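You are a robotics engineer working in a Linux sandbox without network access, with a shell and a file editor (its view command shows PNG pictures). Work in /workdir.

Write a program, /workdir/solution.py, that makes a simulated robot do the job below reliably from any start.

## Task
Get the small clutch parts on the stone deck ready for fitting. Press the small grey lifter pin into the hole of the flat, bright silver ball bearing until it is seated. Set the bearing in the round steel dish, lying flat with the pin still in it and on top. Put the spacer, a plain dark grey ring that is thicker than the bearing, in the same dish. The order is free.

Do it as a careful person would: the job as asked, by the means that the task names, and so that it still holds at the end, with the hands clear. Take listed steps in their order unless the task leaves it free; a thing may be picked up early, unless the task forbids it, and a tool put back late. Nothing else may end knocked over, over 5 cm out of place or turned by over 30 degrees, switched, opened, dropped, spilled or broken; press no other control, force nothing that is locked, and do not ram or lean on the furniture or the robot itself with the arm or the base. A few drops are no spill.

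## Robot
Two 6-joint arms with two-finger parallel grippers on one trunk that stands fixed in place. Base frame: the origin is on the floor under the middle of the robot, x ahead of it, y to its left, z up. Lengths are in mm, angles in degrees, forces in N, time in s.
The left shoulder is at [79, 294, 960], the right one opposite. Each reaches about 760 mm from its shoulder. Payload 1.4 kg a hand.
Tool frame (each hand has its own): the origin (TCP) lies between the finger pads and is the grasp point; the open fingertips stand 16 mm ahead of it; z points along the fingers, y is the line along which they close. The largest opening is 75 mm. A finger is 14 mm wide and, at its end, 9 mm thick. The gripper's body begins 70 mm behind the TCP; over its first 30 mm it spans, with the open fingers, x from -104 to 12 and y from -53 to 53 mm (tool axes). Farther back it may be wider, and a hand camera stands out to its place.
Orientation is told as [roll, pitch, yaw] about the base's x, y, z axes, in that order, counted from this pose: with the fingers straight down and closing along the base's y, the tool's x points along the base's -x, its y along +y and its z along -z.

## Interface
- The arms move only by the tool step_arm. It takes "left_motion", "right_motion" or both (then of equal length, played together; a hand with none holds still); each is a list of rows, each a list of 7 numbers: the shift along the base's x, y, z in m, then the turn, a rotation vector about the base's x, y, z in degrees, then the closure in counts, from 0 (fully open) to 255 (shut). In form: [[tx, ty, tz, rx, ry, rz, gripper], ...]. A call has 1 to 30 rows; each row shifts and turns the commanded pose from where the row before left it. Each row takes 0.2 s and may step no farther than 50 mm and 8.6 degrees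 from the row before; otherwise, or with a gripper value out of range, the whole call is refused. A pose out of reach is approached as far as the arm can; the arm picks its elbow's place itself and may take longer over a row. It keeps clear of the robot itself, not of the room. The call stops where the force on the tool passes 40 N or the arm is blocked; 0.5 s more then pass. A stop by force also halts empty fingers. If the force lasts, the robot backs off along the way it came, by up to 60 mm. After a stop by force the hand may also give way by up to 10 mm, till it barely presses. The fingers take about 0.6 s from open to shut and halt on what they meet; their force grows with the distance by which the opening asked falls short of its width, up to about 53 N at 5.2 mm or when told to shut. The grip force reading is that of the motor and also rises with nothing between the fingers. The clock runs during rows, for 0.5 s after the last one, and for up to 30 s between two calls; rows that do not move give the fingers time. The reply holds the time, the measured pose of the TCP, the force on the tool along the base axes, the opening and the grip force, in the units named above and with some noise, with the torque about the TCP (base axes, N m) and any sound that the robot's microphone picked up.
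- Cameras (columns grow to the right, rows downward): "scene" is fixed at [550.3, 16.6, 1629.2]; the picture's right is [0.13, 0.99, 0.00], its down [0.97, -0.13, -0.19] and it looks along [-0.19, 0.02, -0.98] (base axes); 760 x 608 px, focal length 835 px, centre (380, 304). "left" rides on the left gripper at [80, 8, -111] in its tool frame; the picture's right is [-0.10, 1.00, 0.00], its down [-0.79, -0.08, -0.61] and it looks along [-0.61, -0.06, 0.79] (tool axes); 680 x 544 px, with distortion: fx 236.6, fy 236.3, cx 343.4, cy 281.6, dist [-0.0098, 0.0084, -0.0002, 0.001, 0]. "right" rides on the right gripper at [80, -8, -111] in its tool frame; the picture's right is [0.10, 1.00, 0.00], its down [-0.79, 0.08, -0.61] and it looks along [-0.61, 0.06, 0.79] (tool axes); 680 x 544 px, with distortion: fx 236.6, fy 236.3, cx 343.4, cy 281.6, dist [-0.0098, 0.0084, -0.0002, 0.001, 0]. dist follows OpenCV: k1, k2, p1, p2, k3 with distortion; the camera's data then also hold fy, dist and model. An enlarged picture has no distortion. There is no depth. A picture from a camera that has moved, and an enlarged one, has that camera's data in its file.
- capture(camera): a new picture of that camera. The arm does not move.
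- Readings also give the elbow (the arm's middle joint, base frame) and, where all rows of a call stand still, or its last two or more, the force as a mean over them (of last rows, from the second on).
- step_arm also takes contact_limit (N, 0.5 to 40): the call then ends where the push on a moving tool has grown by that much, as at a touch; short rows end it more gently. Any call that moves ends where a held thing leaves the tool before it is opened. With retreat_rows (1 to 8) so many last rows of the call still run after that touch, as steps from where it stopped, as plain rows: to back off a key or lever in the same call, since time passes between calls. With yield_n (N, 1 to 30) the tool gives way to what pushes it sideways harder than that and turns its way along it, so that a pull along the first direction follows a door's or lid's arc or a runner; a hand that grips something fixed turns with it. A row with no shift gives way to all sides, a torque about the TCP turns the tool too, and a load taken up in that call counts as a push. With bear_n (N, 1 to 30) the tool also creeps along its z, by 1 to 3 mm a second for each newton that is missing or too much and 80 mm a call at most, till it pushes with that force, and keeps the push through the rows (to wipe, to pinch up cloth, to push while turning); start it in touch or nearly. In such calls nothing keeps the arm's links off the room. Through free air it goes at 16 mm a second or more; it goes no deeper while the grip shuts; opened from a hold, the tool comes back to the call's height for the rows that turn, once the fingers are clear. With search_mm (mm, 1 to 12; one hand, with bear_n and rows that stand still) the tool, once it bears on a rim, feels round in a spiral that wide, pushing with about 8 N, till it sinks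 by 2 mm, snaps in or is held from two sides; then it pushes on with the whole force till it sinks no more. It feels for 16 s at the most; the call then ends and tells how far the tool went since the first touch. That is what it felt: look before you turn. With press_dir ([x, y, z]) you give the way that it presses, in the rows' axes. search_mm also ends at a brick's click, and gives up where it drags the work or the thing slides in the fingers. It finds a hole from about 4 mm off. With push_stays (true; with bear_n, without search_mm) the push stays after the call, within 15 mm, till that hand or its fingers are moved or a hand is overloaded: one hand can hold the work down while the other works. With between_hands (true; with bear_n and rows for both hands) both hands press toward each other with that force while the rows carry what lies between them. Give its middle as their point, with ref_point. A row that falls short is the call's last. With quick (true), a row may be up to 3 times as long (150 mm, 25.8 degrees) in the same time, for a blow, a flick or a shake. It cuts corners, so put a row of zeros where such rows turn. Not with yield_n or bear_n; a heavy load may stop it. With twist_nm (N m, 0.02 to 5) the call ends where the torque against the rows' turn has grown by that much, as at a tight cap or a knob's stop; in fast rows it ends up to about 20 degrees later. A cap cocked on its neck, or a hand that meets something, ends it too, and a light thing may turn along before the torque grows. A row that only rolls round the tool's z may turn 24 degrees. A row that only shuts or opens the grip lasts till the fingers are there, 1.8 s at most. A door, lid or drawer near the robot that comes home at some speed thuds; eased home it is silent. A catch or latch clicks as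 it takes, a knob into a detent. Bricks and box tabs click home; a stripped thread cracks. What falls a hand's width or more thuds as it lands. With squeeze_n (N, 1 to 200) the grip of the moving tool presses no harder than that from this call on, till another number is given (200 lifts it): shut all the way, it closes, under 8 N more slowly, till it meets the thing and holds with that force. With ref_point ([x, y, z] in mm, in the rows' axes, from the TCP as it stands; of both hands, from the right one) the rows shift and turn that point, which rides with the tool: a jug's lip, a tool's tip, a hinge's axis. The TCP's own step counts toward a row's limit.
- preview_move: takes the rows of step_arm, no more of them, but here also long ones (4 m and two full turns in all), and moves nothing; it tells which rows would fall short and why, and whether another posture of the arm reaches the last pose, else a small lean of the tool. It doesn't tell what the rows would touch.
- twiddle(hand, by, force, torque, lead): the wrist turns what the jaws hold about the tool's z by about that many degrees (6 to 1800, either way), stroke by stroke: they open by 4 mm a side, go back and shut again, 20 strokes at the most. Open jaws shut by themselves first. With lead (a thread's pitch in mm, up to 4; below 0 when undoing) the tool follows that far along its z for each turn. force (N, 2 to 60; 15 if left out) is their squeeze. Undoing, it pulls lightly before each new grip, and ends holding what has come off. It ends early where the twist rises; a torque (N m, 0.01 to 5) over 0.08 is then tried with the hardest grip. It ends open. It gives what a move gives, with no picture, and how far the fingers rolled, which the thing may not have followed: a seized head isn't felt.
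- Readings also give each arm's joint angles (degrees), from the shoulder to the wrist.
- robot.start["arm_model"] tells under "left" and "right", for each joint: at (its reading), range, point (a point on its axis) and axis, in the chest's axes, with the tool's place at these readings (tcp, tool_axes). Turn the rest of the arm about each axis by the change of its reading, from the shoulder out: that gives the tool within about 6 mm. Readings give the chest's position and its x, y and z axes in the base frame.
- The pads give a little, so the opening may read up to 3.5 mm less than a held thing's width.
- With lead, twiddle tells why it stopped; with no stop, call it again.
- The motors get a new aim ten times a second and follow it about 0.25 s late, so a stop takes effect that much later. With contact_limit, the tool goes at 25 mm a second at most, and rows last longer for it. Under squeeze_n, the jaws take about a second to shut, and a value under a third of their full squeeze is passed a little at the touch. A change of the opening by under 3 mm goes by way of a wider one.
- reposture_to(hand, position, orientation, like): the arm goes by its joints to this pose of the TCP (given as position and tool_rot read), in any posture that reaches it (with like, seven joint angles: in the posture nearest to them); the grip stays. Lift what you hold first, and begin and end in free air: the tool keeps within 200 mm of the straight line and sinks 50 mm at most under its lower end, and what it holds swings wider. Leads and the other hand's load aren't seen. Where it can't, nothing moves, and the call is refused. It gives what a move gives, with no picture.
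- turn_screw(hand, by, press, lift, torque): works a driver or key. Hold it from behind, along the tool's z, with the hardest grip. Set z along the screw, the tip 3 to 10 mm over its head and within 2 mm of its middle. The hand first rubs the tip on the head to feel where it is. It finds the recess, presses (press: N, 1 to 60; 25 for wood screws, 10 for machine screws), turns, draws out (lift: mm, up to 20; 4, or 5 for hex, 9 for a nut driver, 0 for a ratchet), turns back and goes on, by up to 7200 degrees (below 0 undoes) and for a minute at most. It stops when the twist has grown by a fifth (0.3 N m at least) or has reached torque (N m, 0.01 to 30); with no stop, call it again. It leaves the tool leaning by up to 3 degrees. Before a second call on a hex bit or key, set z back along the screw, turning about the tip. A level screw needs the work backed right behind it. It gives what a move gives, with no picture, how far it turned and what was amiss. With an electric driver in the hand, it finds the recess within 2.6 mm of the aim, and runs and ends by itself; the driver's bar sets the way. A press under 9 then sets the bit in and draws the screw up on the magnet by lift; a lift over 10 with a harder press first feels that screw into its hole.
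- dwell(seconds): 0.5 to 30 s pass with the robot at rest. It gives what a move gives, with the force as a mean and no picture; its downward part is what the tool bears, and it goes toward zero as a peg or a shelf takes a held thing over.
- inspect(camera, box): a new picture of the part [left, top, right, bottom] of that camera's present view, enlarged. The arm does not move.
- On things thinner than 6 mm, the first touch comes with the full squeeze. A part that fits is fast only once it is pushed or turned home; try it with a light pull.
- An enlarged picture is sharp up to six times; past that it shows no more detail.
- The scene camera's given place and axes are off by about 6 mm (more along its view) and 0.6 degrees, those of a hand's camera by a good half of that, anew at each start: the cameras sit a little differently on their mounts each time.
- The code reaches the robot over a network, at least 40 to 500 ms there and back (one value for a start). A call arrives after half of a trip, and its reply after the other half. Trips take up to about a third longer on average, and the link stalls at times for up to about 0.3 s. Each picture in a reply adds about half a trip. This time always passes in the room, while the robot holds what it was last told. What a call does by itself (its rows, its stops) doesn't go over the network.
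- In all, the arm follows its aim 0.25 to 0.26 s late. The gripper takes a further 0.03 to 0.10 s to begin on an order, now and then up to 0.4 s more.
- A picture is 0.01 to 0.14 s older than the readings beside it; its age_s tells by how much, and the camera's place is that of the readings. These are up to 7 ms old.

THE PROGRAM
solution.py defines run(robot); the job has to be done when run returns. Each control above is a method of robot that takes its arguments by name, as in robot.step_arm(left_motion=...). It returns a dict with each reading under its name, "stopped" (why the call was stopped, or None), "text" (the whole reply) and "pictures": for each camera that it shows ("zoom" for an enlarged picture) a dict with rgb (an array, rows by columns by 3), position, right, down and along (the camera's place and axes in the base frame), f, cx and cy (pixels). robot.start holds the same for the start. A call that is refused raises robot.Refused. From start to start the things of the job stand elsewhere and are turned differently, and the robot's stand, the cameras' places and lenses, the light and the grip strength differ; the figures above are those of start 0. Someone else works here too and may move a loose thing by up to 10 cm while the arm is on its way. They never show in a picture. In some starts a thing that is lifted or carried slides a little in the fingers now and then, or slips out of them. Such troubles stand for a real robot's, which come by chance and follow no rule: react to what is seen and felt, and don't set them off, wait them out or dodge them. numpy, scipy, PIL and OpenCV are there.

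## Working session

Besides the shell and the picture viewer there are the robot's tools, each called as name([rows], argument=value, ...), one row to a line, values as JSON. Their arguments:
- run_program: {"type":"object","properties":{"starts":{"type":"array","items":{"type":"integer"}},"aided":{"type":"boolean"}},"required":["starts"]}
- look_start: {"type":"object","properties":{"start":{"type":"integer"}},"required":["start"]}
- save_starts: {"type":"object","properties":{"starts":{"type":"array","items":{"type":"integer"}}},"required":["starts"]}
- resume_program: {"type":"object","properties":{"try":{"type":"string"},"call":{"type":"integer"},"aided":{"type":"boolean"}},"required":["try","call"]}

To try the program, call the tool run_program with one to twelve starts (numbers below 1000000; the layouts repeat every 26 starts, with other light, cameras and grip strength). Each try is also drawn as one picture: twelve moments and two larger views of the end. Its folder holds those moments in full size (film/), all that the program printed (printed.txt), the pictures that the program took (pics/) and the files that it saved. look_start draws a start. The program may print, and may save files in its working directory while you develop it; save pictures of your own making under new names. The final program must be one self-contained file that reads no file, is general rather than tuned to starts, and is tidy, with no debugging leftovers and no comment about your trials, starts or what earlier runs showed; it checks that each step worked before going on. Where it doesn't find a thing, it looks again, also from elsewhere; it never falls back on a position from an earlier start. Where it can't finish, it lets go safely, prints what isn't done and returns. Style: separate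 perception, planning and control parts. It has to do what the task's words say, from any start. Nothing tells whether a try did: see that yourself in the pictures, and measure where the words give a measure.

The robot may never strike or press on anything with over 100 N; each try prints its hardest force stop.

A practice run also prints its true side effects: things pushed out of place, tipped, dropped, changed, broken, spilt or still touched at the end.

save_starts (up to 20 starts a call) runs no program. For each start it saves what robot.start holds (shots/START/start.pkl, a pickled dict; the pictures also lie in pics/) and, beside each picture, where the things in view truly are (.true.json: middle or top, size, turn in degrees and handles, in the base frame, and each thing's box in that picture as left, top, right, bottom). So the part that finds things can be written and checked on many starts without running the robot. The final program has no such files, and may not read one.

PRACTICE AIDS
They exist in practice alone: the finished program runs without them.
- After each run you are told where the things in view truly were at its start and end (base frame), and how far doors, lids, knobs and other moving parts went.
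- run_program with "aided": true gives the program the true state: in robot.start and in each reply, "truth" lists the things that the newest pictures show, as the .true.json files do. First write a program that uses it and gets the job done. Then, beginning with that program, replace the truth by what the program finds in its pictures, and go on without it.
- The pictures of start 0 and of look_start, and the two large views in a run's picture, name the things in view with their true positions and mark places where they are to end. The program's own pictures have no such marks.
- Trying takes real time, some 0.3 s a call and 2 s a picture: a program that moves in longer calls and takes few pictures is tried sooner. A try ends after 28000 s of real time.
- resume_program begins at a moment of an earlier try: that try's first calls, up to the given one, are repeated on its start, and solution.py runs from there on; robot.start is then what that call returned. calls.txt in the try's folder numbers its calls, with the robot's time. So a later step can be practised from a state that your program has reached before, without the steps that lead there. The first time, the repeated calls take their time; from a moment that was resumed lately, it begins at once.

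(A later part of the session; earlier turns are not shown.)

View /workdir/pics/a.png

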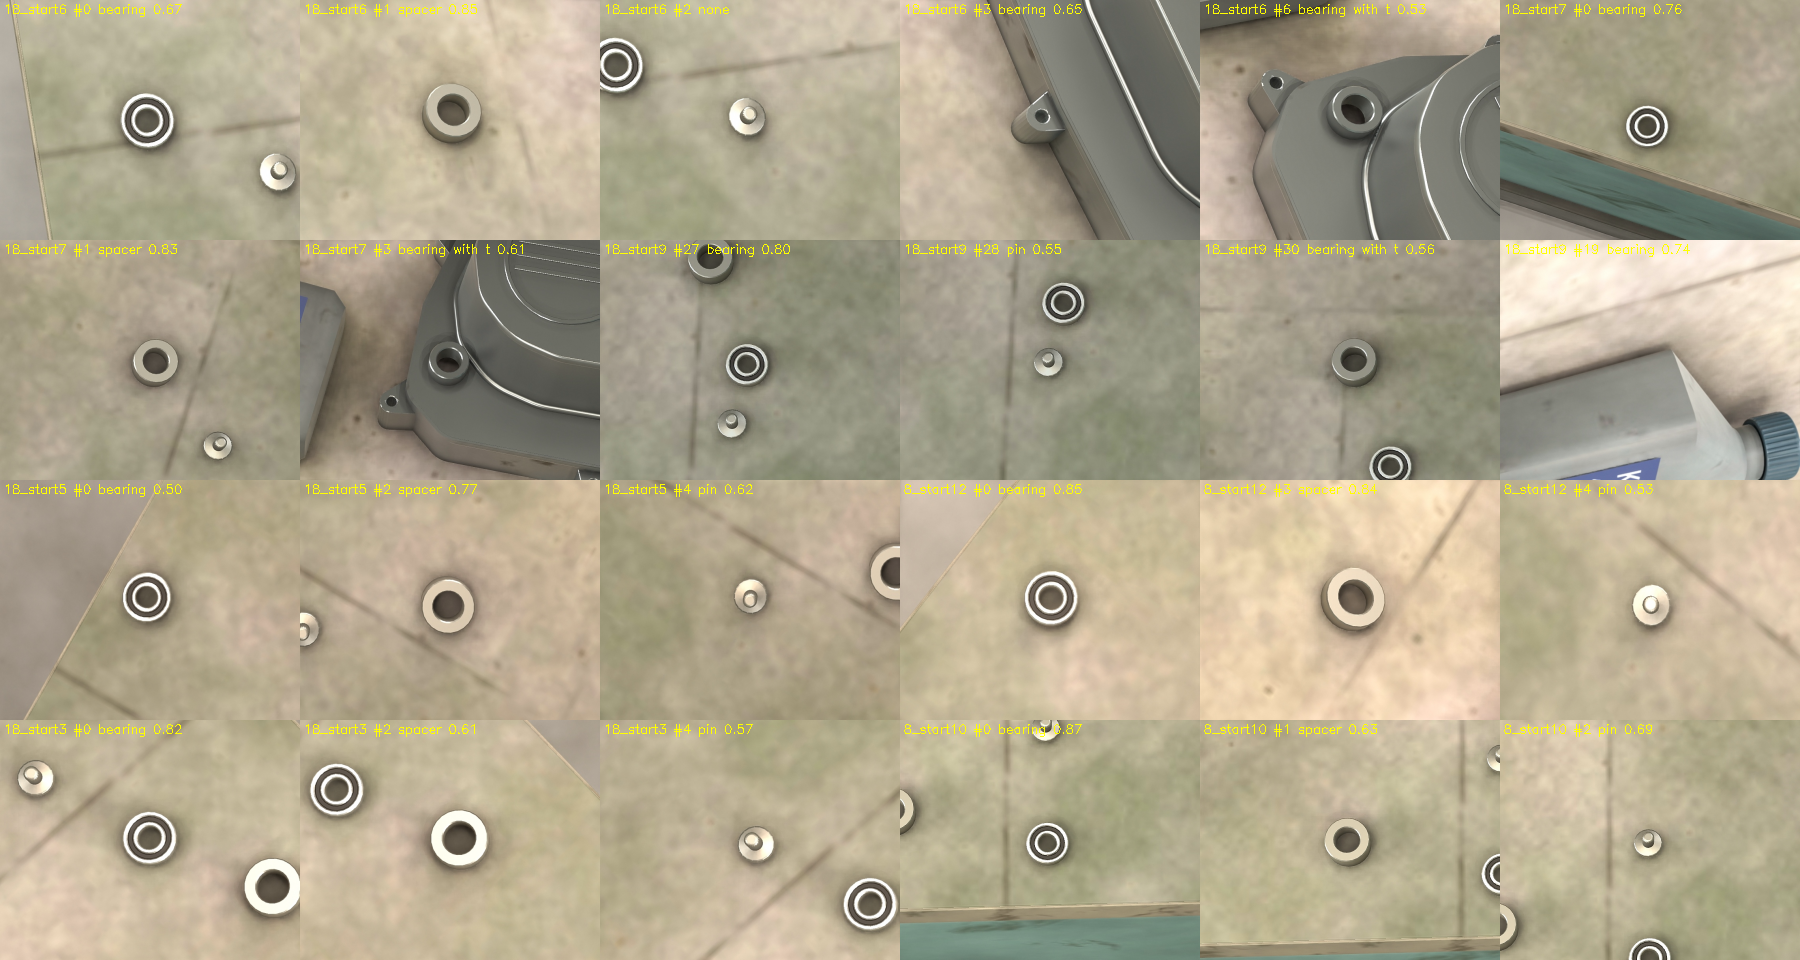

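```bash
cd /workdir; ls; wc -l src/*.py debug.py; cat mk.sh; cat src/p0_geom.py src/p1_view.py
```

```text
dbg.py
debug.py
e2.py
e3.py
e4.py
e5.py
e6.py
e7.py
e8.py
e9.py
exp2.py
exp3.py
exp4.py
exp5.py
exp_head.py
fing.pkl
kin.py
logs.py
mk.sh
mont.py
obs.pkl
old
pics
plot.py
reg.py
runs
shots
solution.py
src
start0
t_cand.py
t_d2.py
t_dish.py
t_fing.py
t_fing2.py
t_fit.py
t_hand.py
t_k.py
t_post.py
t_rec.py
t_reg.py
t_shape.py
t_v.py
tab.py
   95 src/p0_geom.py
  174 src/p1_view.py
  268 src/p2_shapes.py
  104 src/p3_scene.py
   67 src/p4_kin.py
  257 src/p5_plan.py
  155 src/p6_arm.py
  392 src/p7_job.py
   92 debug.py
 1604 total
cat src/p*.py "$@" > solution.py; python3 -c "import solution"
import copy
import re
from dataclasses import dataclass, replace

import cv2
import numpy as np
from scipy.optimize import least_squares
from scipy.spatial.transform import Rotation

DECK = 720.0
UP = np.array([0.0, 0.0, 1.0])
FINGERS_DOWN = np.diag([-1.0, 1.0, -1.0])


class Trouble(Exception):
    """A step did not work out; the text tells how."""


# ======================================================================================
# Geometry
# ======================================================================================

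def unit(v):
    return v / np.linalg.norm(v, axis=-1, keepdims=True)


def turn(vector):
    """Rotation matrix of a rotation vector in degrees."""
    x, y, z = np.radians(vector)
    angle = np.sqrt(x * x + y * y + z * z)
    if angle < 1e-12:
        return np.eye(3)
    cross = np.array([[0, -z, y], [z, 0, -x], [-y, x, 0]]) / angle
    return np.eye(3) + np.sin(angle) * cross + (1 - np.cos(angle)) * cross @ cross


def turn_vector(matrix):
    return Rotation.from_matrix(matrix).as_rotvec(degrees=True)


def frame(position, axes=None):
    pose = np.eye(4)
    pose[:3, 3] = position
    if axes is not None:
        pose[:3, :3] = axes
    return pose


def inverse(pose):
    return frame(-pose[:3, 3] @ pose[:3, :3], pose[:3, :3].T)


def apply(pose, points):
    return np.asarray(points, float) @ pose[:3, :3].T + pose[:3, 3]


def nudged(pose, step):
    """The pose shifted by step[:3] and turned about its own origin by step[3:]."""
    return frame(pose[:3, 3] + step[:3], turn(step[3:]) @ pose[:3, :3])


def difference(goal, pose):
    """The step by which pose is nudged into goal."""
    return np.r_[goal[:3, 3] - pose[:3, 3], turn_vector(goal[:3, :3] @ pose[:3, :3].T)]


def angle_between(a, b):
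    return np.degrees(np.arccos(np.clip(unit(a) @ unit(b), -1, 1)))


def level(heading):
    """Horizontal unit vector at that many degrees from the base's x."""
    return np.array([np.cos(np.radians(heading)), np.sin(np.radians(heading)), 0.0])


def heading_of(vector):
    return np.degrees(np.arctan2(vector[1], vector[0]))


def on_deck(point, height=0.0):
    return np.array([point[0], point[1], DECK + height])


def apart(a, b):
    """Distance of two points as seen from above."""
    return float(np.hypot(a[0] - b[0], a[1] - b[1]))



def raised(pose, height):
    return frame(pose[:3, 3] + height * UP, pose[:3, :3])


def heading_gap(a, b):
    return abs((a - b + 180) % 360 - 180)

# ======================================================================================
# Perception: pictures, and the deck's grain as a map
# ======================================================================================

class View:
    """A picture with its lens and its camera's pose (axes: right, down, along)."""

    def __init__(self, picture):
        axes = np.array([picture["right"], picture["down"], picture["along"]]).T
        self.pose = frame(picture["position"], Rotation.from_matrix(axes).as_matrix())
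        self.focal = np.array([picture["f"], picture.get("fy", picture["f"])])
        self.centre = np.array([picture["cx"], picture["cy"]]) - 0.5
        self.distortion = picture.get("dist")
        self.rgb = np.asarray(picture["rgb"], np.float32)
        self.shade = blur(np.log(self.rgb + 12), 0.8)
        self.size = np.array(self.rgb.shape[1::-1])

    @property
    def eye(self):
        return self.pose[:3, 3]

    def seen_from(self, pose):
        other = copy.copy(self)
        other.pose = pose
        return other

    def pixels(self, points):
        local = (points - self.eye) @ self.pose[:3, :3]
        flat = np.clip(local[..., :2] / np.maximum(local[..., 2:], 1e-3), -3, 3)
        if self.distortion is not None:
            k1, k2, p1, p2, k3 = self.distortion[:5]
            x, y = flat[..., 0], flat[..., 1]
            r2 = x * x + y * y
            radial = 1 + r2 * (k1 + r2 * (k2 + r2 * k3))
            flat = np.stack([x * radial + 2 * p1 * x * y + p2 * (r2 + 2 * x * x),
                             y * radial + 2 * p2 * x * y + p1 * (r2 + 2 * y * y)], -1)
        return flat * self.focal + self.centre

    def shows(self, pixels, margin=2):
        return np.all((pixels >= margin) & (pixels < self.size - 1 - margin), axis=-1)

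    def point_at(self, pixel, height):
        """Where a pixel's ray meets the level plane at that height (undistorted views)."""
        ray = self.pose[:3, :3] @ np.r_[(pixel - self.centre) / self.focal, 1]
        return self.eye + ray * (height - self.eye[2]) / ray[2]

    def scale_at(self, point):
        """Pixels per millimetre."""
        return self.focal[0] / max((point - self.eye) @ self.pose[:3, 2], 1.0)


def sample(image, pixels):
    pixels = pixels.astype(np.float32)
    return cv2.remap(image, pixels[..., 0], pixels[..., 1], cv2.INTER_LINEAR,
                     borderMode=cv2.BORDER_REPLICATE)


def blur(image, sigma):
    return cv2.GaussianBlur(image, (0, 0), sigma)


def peak_offset(before, peak, after):
    """Where a parabola through three samples has its top, from the middle one."""
    return np.clip(0.5 * (before - after) / np.minimum(before - 2 * peak + after, -1e-9), -1, 1)


class Eye:
    """A camera at its present pose, and the pictures that it can take from there."""

    def __init__(self, robot, camera, pose=None):
        self.robot, self.camera = robot, camera
        self.lens = View(robot.start["pictures"][camera])
        if pose is not None:
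            self.lens = self.lens.seen_from(pose)

    def wide(self):
        picture = self.robot.capture(camera=self.camera)["pictures"][self.camera]
        return View(picture).seen_from(self.lens.pose)

    def close_up(self, point, span):
        """An enlarged picture of so many mm round a point."""
        size = self.lens.size
        width = np.clip(span * self.lens.scale_at(point), size[0] / 6, size[0])
        half = width / 2 * size / size[0]
        middle = np.clip(self.lens.pixels(point), half, size - half)
        box = np.r_[middle - half, middle + half].round().tolist()
        picture = self.robot.inspect(camera=self.camera, box=box)["pictures"]["zoom"]
        return View(picture).seen_from(self.lens.pose)


GRID_CORNER, GRID_SHAPE = np.array([300, -520]), np.array([560, 1040])
GRID = np.dstack([*(np.indices(GRID_SHAPE) + GRID_CORNER[:, None, None]),
                  np.full(GRID_SHAPE, DECK)])


def from_above(view, height=0.0, cells=GRID):
    """The picture laid on a level plane, 1 mm a cell, and where it is sharp enough there."""
    points = cells + height * UP
    pixels = view.pixels(points)
    blurring = ((points - view.eye) ** 2).sum(axis=2) / view.focal[0]
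    sharp = blurring < 3.0 * (view.eye[2] - DECK - height)
    return sample(view.rgb, pixels), view.shows(pixels) & sharp


class DeckMap:
    """The deck from straight above, made from a scene picture.

    Its frame is the one in which the job is planned. A hand camera finds its own pose in
    it by the stone's grain, which makes up for the errors of the arm's readings.
    """

    def __init__(self, scene):
        self.front = np.inf    # the least x at which both cameras agreed on stone
        self.update(scene)

    def update(self, scene):
        colour, self.known = from_above(scene)
        self.grain = self.grain_of(colour)

    @staticmethod
    def grain_of(colour):
        shade = np.log(colour.mean(axis=2) + 5)
        return np.clip(blur(shade, 1.5) - blur(shade, 6), -0.04, 0.04)

    def matches(self, view, half, reach):
        """Deck points as the view's pose puts them, and where the map has the same grain."""
        middle = (view.eye[:2] + 120 * unit(view.pose[:2, 2]) - GRID_CORNER).astype(int)
        low, high = np.maximum(middle - 260, 0), np.minimum(middle + 260, GRID_SHAPE)
        window = np.s_[low[0]:high[0], low[1]:high[1]]
        cells, mapped = GRID[window], self.grain[window]
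        colour, usable = from_above(view, cells=cells)
        grain, usable = self.grain_of(colour), usable & self.known[window]
        seen, found = [], []
        wide = half + reach
        for i in range(wide, cells.shape[0] - wide, half):
            for j in range(wide, cells.shape[1] - wide, half):
                patch = np.s_[i - half:i + half + 1, j - half:j + half + 1]
                if not usable[patch].all():
                    continue
                fit = cv2.matchTemplate(mapped[i - wide:i + wide + 1, j - wide:j + wide + 1],
                                        grain[patch], cv2.TM_CCOEFF_NORMED)
                a, b = np.unravel_index(fit.argmax(), fit.shape)
                if fit[a, b] > 0.55 and 0 < a < 2 * reach and 0 < b < 2 * reach:
                    shift = [a - reach + peak_offset(*fit[a - 1:a + 2, b]),
                             b - reach + peak_offset(*fit[a, b - 1:b + 2]), 0]
                    seen.append(cells[i, j])
                    found.append(cells[i, j] + shift)
        return np.array(seen), np.array(found)

    def camera_pose(self, view, rough):
        """The true pose of a hand camera, or None. With rough, view.pose may be far off."""
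        for half, reach in ((22, 45), (20, 10), (16, 4))[0 if rough else 1:]:
            seen, found = self.matches(view, half, reach)
            if len(seen) < 12:
                return None
            _, agree = cv2.findHomography(seen[:, :2], found[:, :2], cv2.RANSAC, 0.5 + reach / 15)
            if agree is None or agree.sum() < 12:
                return None
            agree = agree.ravel() > 0
            rays, found = seen[agree] - view.eye, found[agree]

            def misses(step):
                eye, turned = view.eye + step[:3], rays @ turn(step[3:]).T
                return (eye + turned * (DECK - eye[2]) / turned[:, 2:] - found)[:, :2].ravel()

            solved = least_squares(misses, np.zeros(6), loss="soft_l1", f_scale=0.3)
            view = view.seen_from(nudged(view.pose, solved.x))
        spread = np.linalg.svd(found - found.mean(axis=0))[1][1] / np.sqrt(len(found))
        if len(found) < 25 or spread < 18 or np.median(np.abs(solved.fun)) > 0.4:
            return None
        self.front = min(self.front, np.sort(found[:, 0])[3])
        return view.pose
```

```bash
cd /workdir; cat src/p2_shapes.py src/p3_scene.py
```

```text
# ======================================================================================
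# Perception: the parts and the fingers, found by their edges
# ======================================================================================

@dataclass(frozen=True)
class Shape:
    """A turned part, standing on its foot with its axis along z."""

    name: str
    solids: tuple         # cylinders (radius, bottom, top) that hide what is behind them
    rims: tuple           # circular edges (radius, height)
    grip: tuple = ()      # where it is held when it stands: (radius, the fingertips' height)
    waist: float = 0.0    # the height of its widest part, where it is held when it lies
    tilts: tuple = ()     # the angles at which it comes to rest when it has fallen over

    @property
    def radius(self):
        return max(radius for radius, _ in self.rims)

    @property
    def height(self):
        return max(height for _, height in self.rims)

    def span_at(self, tilt):
        """The heights of its lowest and highest points over the middle of its foot."""
        radii, heights = np.maximum(self.rims, 0).T
        middles, slants = heights * np.cos(np.radians(tilt)), radii * np.sin(np.radians(tilt))
        return (middles - slants).min(), (middles + slants).max()

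    def hides(self, points, eye):
        """Which points lie behind the part; all in the part's own frame."""
        rays = eye - points
        a = np.maximum((rays[:, :2] ** 2).sum(axis=1), 1e-9)
        b = (points[:, :2] * rays[:, :2]).sum(axis=1)
        rise = np.where(np.abs(rays[:, 2]) < 1e-6, 1e-6, rays[:, 2])
        hidden = np.zeros(len(points), bool)
        for radius, bottom, top in self.solids:
            root = b * b - a * ((points[:, :2] ** 2).sum(axis=1) - (radius - 0.15) ** 2)
            half = np.sqrt(np.maximum(root, 0))
            slab = np.sort([(bottom + 0.15 - points[:, 2]) / rise,
                            (top - 0.15 - points[:, 2]) / rise], axis=0)
            enter = np.maximum.reduce([(-b - half) / a, slab[0], np.zeros(len(points))])
            hidden |= (root > 0) & (np.minimum((half - b) / a, slab[1]) > enter)
        return hidden

    def outline(self, eye):
        """Points on the edges that show from eye, and the edges' directions there."""
        spacing = 1.0
        points, along = [], []
        for radius, height in self.rims:
            a = np.linspace(0, 2 * np.pi, int(2 * np.pi * radius / spacing), endpoint=False)
            points.append(np.c_[radius * np.cos(a), radius * np.sin(a), np.full(len(a), height)])
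            along.append(np.c_[-np.sin(a), np.cos(a), np.zeros(len(a))])
        off_axis = np.hypot(eye[0], eye[1])
        step = spacing * np.linalg.norm(eye) / max(off_axis, 1e-3)
        for radius, bottom, top in self.solids:
            heights = np.arange(bottom + 0.5 + step / 2, top - 0.5, step)
            for side in (-1, 1) if off_axis > 2 * radius else ():
                graze = level(heading_of(eye) + side * np.degrees(np.arccos(radius / off_axis)))
                points.append(radius * graze + heights[:, None] * UP)
                along.append(np.tile(UP, (len(heights), 1)))
        points, along = np.vstack(points), np.vstack(along)
        shown = ~self.hides(points, eye)
        return points[shown], along[shown]


PIN = Shape("pin", ((5.9, 0, 7), (9.4, 7, 9.5), (3.95, 9.5, 20.8)),
            ((5.5, -0.2), (5.9, 6.6), (9.4, 6.9), (9.4, 9.5), (3.95, 10.4), (3.9, 20.9), (2.8, 22)),
            grip=(3.95, 12.0), waist=8.5, tilts=(62, 78, 97, 117))
BEARING = Shape("bearing", ((13.9, 0, 7.2),),
                ((13.7, -0.2), (13.9, 7.4), (11.4, 7.35), (8.5, 7.35), (6.2, 7.35)),
                grip=(14, 1.8), waist=4.0, tilts=(90,))
FITTED = Shape("bearing with the pin", ((13.9, 0, 7.2), (9.4, 7.2, 10.5), (3.95, 10.5, 21.8)),
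               ((13.7, -0.2), (13.9, 7.4), (11.4, 7.35), (9.4, 7.9), (9.4, 10.5), (3.95, 11.4),
                (3.9, 21.9), (2.8, 23)),
               grip=(3.95, 13.0), waist=4.0, tilts=(90, 124))
SPACER = Shape("spacer", ((14.9, 0, 13.2),),
               ((14.6, -0.3), (14.9, 13.4), (14.3, 14), (9.0, 14), (8.35, 13.4)),
               grip=(15, 4.0), waist=7.0, tilts=(90,))
DISH = Shape("dish", (), ((74.5, 41.3), (63.5, 10.0)))
DISH_FLOOR = 10.0
BEARING_TOP = 8.0


@dataclass
class Thing:
    """A part at its pose, and the share of its edges that a picture bore out."""

    shape: Shape
    pose: np.ndarray
    share: float = 0.0

    @property
    def axis(self):
        return self.pose[:3, 2]

    @property
    def tilt(self):
        return angle_between(self.axis, UP)

    @property
    def stands(self):
        return self.tilt < 15

    @property
    def foot(self):
        return self.pose[:3, 3]

    @property
    def middle(self):
        return self.foot + self.axis * self.shape.height / 2

    @property
    def bottom(self):
        return self.foot[2] + self.shape.span_at(self.tilt)[0]

    @property
    def top(self):
        return self.foot[2] + self.shape.span_at(self.tilt)[1]

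    def moved_by(self, pose):
        return Thing(self.shape, pose @ self.pose, self.share)


def resting(shape, point, tilt=0, heading=0):
    """A thing whose middle is over a point of the surface on which it rests."""
    axes = turn([0, 0, heading]) @ turn([0, tilt, 0])
    foot = point - axes[:, 2] * [1, 1, 0] * shape.height / 2
    return Thing(shape, frame(foot - (shape.span_at(tilt)[0] if tilt else 0) * UP, axes))


def edge_pixels(view, pose, points, along):
    """Where edge points of a thing at that pose fall in the picture, and the edges' normals."""
    pixels = view.pixels(apply(pose, points))
    ahead = unit(view.pixels(apply(pose, points + 0.05 * along)) - pixels + 1e-9)
    return pixels, np.c_[-ahead[:, 1], ahead[:, 0]]


def nearest_edges(shade, pixels, normals, reach):
    """For each pixel: how far along its normal a clear edge lies, and that edge's contrast."""
    steps = np.arange(-reach - 1.5, reach + 1.6, 0.5)
    line = pixels[:, None] + steps[:, None] * normals[:, None]
    sideways = normals[:, None, ::-1] * [1, -1]
    profile = sum(sample(shade, line + k * sideways) for k in (-1.5, 0, 1.5)) / 3
    slope = np.linalg.norm(profile[:, 2:] - profile[:, :-2], axis=2)
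    middle, steps = slope[:, 1:-1], steps[2:-2]
    peaks = middle * (middle >= slope[:, :-2]) * (middle > slope[:, 2:])
    best = (np.minimum(peaks, 0.12) * np.exp(-(steps / reach) ** 2 * 1.5)).argmax(axis=1)
    rows = np.arange(len(pixels))
    fine = peak_offset(slope[rows, best], slope[rows, best + 1], slope[rows, best + 2])
    return steps[best] + 0.5 * fine, peaks[rows, best]


def fit_edges(view, outline, pose, slack):
    """Moves a thing until its edges lie on those of the picture.

    outline(pose) gives the edges in the thing's frame. slack tells how far the pose may be
    off: along x, y, z in mm and about them in degrees. Returns the pose and the share of
    the edges that the picture bears out.
    """
    first, share = pose, 0.0
    scale = view.scale_at(pose[:3, 3])
    for reach in np.maximum(np.array([1.2, 0.8, 0.5, 0.35, 0.3]) * scale, 1.5):
        points, along = outline(pose)
        pixels, normals = edge_pixels(view, pose, points, along)
        inside = view.shows(pixels)
        if inside.sum() < 20:
            return first, 0.0
        points, pixels, normals = points[inside], pixels[inside], normals[inside]
        offsets, contrast = nearest_edges(view.shade, pixels, normals, reach)
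        trust = np.clip((contrast - 0.015) / 0.04, 0, 1)
        slopes = np.column_stack([
            ((view.pixels(apply(nudged(pose, 0.01 * e), points)) - pixels) * normals).sum(axis=1)
            for e in np.eye(6)]) / 0.01
        prior = 1 / np.asarray(slack, float) ** 2
        step = np.zeros(6)
        for _ in range(5):
            misses = offsets - slopes @ step
            weights = trust / (1 + (misses / (0.4 * reach)) ** 2) ** 2 / 8
            step = np.linalg.solve(slopes.T @ (slopes * weights[:, None]) + np.diag(prior),
                                   slopes.T @ (weights * offsets) + prior * difference(first, pose))
        pose = nudged(pose, step)
        near = np.abs(offsets - slopes @ step) < max(0.2 * scale, 0.8)
        share = float((trust * near).sum() / len(inside))
    return pose, share


def edge_field(shade):
    """A picture's edges as vectors at twice their angle, no longer than one."""
    dx, dy = (cv2.Scharr(shade, cv2.CV_32F, *order) / 32 for order in ((1, 0), (0, 1)))
    field = np.dstack([(dx * dx - dy * dy).sum(axis=2), (2 * dx * dy).sum(axis=2)])
    return field / (np.linalg.norm(field, axis=2, keepdims=True) + 0.06 ** 2)


def likeness(field, spots, normals):
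    """For each cell, how well edges at these spots from it agree with the edge field."""
    spots = np.round(spots).astype(int)
    half = np.abs(spots).max() + 1
    stamp = np.zeros((2 * half + 1, 2 * half + 1, 2), np.float32)
    doubled = np.c_[normals[:, 0] ** 2 - normals[:, 1] ** 2, 2 * normals[:, 0] * normals[:, 1]]
    np.add.at(stamp, (spots[:, 1] + half, spots[:, 0] + half), doubled / len(spots))
    return sum(cv2.filter2D(field[..., k], -1, stamp[..., k], borderType=cv2.BORDER_CONSTANT)
               for k in (0, 1))


class Finder:
    """Looks for outlines, up to size mm in radius, within so many mm of a point."""

    def __init__(self, view, point, within, size=20):
        self.view, self.scale = view, view.scale_at(point)
        self.shrink = min(1.0, 2 / self.scale)
        half = int((within + size) * self.scale * self.shrink)
        steps = np.arange(-half, half + 1) / self.shrink
        offsets = np.dstack(np.meshgrid(steps, steps))
        self.cells = view.pixels(point) + offsets
        self.beyond = np.linalg.norm(offsets, axis=2) > within * self.scale
        shade = sample(blur(view.shade, 0.3 / self.shrink), self.cells)
        self.field = edge_field(shade) * view.shows(self.cells)[..., None]

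    def search(self, outline, pose, middle, level_only):
        """Shifts the pose, level or across the view, to the best match: (score, pose)."""
        pixels, normals = edge_pixels(self.view, pose, *outline(pose))
        origin = self.view.pixels(middle)
        score = likeness(self.field, (pixels - origin) * self.shrink, normals)
        score[self.beyond] = -1
        best = np.unravel_index(score.argmax(), score.shape)
        if level_only:
            shift = self.view.point_at(self.cells[best], middle[2]) - middle
        else:
            shift = self.view.pose[:3, :2] @ (self.cells[best] - origin) / self.scale
        return float(score[best]), frame(shift) @ pose

    def best_of(self, guesses, slack, level_only=True, fitted=3):
        """The one of the guessed things that the picture bears out best, fitted to it."""
        def outline(shape):
            return lambda pose: shape.outline(apply(inverse(pose), self.view.eye))

        matches = [(*self.search(outline(guess.shape), guess.pose, guess.middle, level_only),
                    guess.shape) for guess in guesses]
        matches.sort(key=lambda match: -match[0])
        return max((Thing(shape, *fit_edges(self.view, outline(shape), pose, slack))
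                    for _, pose, shape in matches[:fitted]), key=lambda thing: thing.share)


STANDING_SLACK = (5, 5, 0.7, 0.3, 0.3, 0.01)
LYING_SLACK = (5, 5, 0.7, 8, 8, 8)
HELD_SLACK = (1.5, 0.7, 1.5, 1, 4, 1)

FINGER_EDGE = np.array([[6.0, 1.2, 15.3], [6.0, 2.44, 15.2], [5.8, 3.0, 14.6],
                        [5.9, 7.6, -11.6], [6.2, 14.8, -29.5]])


def fingers_in(view, gap):
    """Where the open fingers show in a view posed in the tool's frame: (pose, share)."""
    points, along = [], []
    for side in (-1, 1):
        corners = (FINGER_EDGE + [0, gap / 2, 0]) * [1, side, 1]
        for a, b, count in zip(corners, corners[1:], (4, 3, 25, 20)):
            points += [a + (b - a) * (i + 0.5) / count for i in range(count)]
            along += [unit(b - a)] * count

    def outline(_):
        return np.array(points), np.array(along)

    _, pose = Finder(view, np.zeros(3), 9, gap / 2 + 35).search(outline, np.eye(4), np.zeros(3), False)
    return fit_edges(view, outline, pose, (4, 4, 4, 0.35, 0.35, 0.35))


# ======================================================================================
# Perception: what lies where on the deck
# ======================================================================================

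SURE = 0.5    # the share of a part's edges that has to show


def cell_of(point):
    """The column and row of a point in the pictures from above."""
    return tuple(int(v) for v in (point[:2] - GRID_CORNER)[::-1])


def steepness(colour, sigma):
    shade = blur(np.log(colour + 12), sigma)
    squares = sum(cv2.Scharr(shade, cv2.CV_32F, *order) ** 2 for order in ((1, 0), (0, 1)))
    return np.sqrt(squares.mean(axis=2)) / 32


def find_dish(view):
    """The dish, by its two circles, or None."""
    angles = np.linspace(0, 2 * np.pi, 400)
    normals = np.c_[np.cos(angles), np.sin(angles)]
    score = 0
    for radius, height in DISH.rims:
        colour, sharp = from_above(view, height)
        field = edge_field(blur(np.log(colour + 12), 1.0)) * sharp[..., None]
        score = score + blur(likeness(field, radius * normals, normals), 1.0) / 2
    best = np.unravel_index(score.argmax(), score.shape)
    return Thing(DISH, frame(GRID[best]), score[best]) if score[best] > 0.25 else None


def in_dish(point, dish):
    return dish is not None and apart(point, dish.foot) < DISH.rims[1][0]


def surface_at(point, dish):
    """The point of the deck or of the dish's floor under a point."""
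    return on_deck(point, DISH_FLOOR if in_dish(point, dish) else 0)


def traced(view, circles, thickness):
    """A mask, seen from above, of level circles (middle, radius) as the view shows them."""
    mask = np.zeros(GRID_SHAPE, np.uint8)
    for middle, radius in circles:
        stretch = (view.eye[2] - DECK) / (view.eye[2] - middle[2])
        centre = cell_of(view.eye + (middle - view.eye) * stretch)
        cv2.circle(mask, centre, int(radius * stretch), 1, thickness)
    return mask > 0


def blobs_in(view, dish, count):
    """The places where something small stands out from the stone, the clearest first."""
    def disc(outer, inner=-1):
        distance = np.hypot(*np.mgrid[-outer:outer + 1, -outer:outer + 1])
        inside = ((distance <= outer) & (distance > inner)).astype(np.float32)
        return inside / inside.sum()

    colour, sharp = from_above(view)
    busy = np.clip((steepness(colour, 0.8) - 0.015) / 0.03, 0, 1) * sharp
    if dish is not None:
        busy[traced(view, [(dish.foot + h * UP, radius) for radius, h in DISH.rims], 11)] = 0
    score = cv2.filter2D(busy, -1, disc(13)) - cv2.filter2D(busy, -1, disc(30, 20))
    score[~sharp | (GRID[..., 0] < 350)] = 0
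    places = []
    while len(places) < count and score.max() > 0.2:
        best = np.unravel_index(score.argmax(), score.shape)
        places.append(surface_at(GRID[best], dish))
        cv2.circle(score, cell_of(GRID[best]), 20, 0, -1)
    return places


def recognise(view, place):
    """The part that a close-up shows near a place, standing or fallen over, or None."""
    shapes = (FITTED, BEARING, SPACER, PIN)
    finder = Finder(view, place + 6 * UP, 16)
    found = {shape: finder.best_of([resting(shape, place)], STANDING_SLACK) for shape in shapes}
    if max(thing.share for thing in found.values()) < SURE + 0.15:
        for shape in shapes:
            guesses = [resting(shape, place, tilt, heading) for tilt in shape.tilts
                       for heading in range(0, 360, 15)]
            found[shape] = max(found[shape], finder.best_of(guesses, LYING_SLACK, fitted=4),
                               key=lambda thing: thing.share)
    if found[FITTED].share > max(SURE, found[PIN].share - 0.15):
        del found[PIN]
    best = max(found.values(), key=lambda thing: thing.share)
    return best if best.share > SURE else None


def clutter_in(view, things):
    """For each cell of the deck, how far off the nearest large unknown thing shows."""
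    colour, sharp = from_above(view)
    edges = (steepness(colour, 1.5) > 0.028) & sharp
    edges &= GRID[..., 0] > min(thing.foot[0] for thing in things)
    edges &= ~traced(view, [(on_deck(thing.middle, height), thing.shape.radius + 16)
                            for thing in things for height in (0, thing.top - DECK)], -1)
    free = np.ones(GRID_SHAPE, np.uint8)
    for contour in cv2.findContours(edges.astype(np.uint8), cv2.RETR_EXTERNAL,
                                    cv2.CHAIN_APPROX_SIMPLE)[0]:
        short, long = sorted(cv2.minAreaRect(contour)[1])
        if short > 25 and long > 50:
            cv2.fillConvexPoly(free, cv2.convexHull(contour), 0)
    return cv2.distanceTransform(free, cv2.DIST_L2, 3)
```

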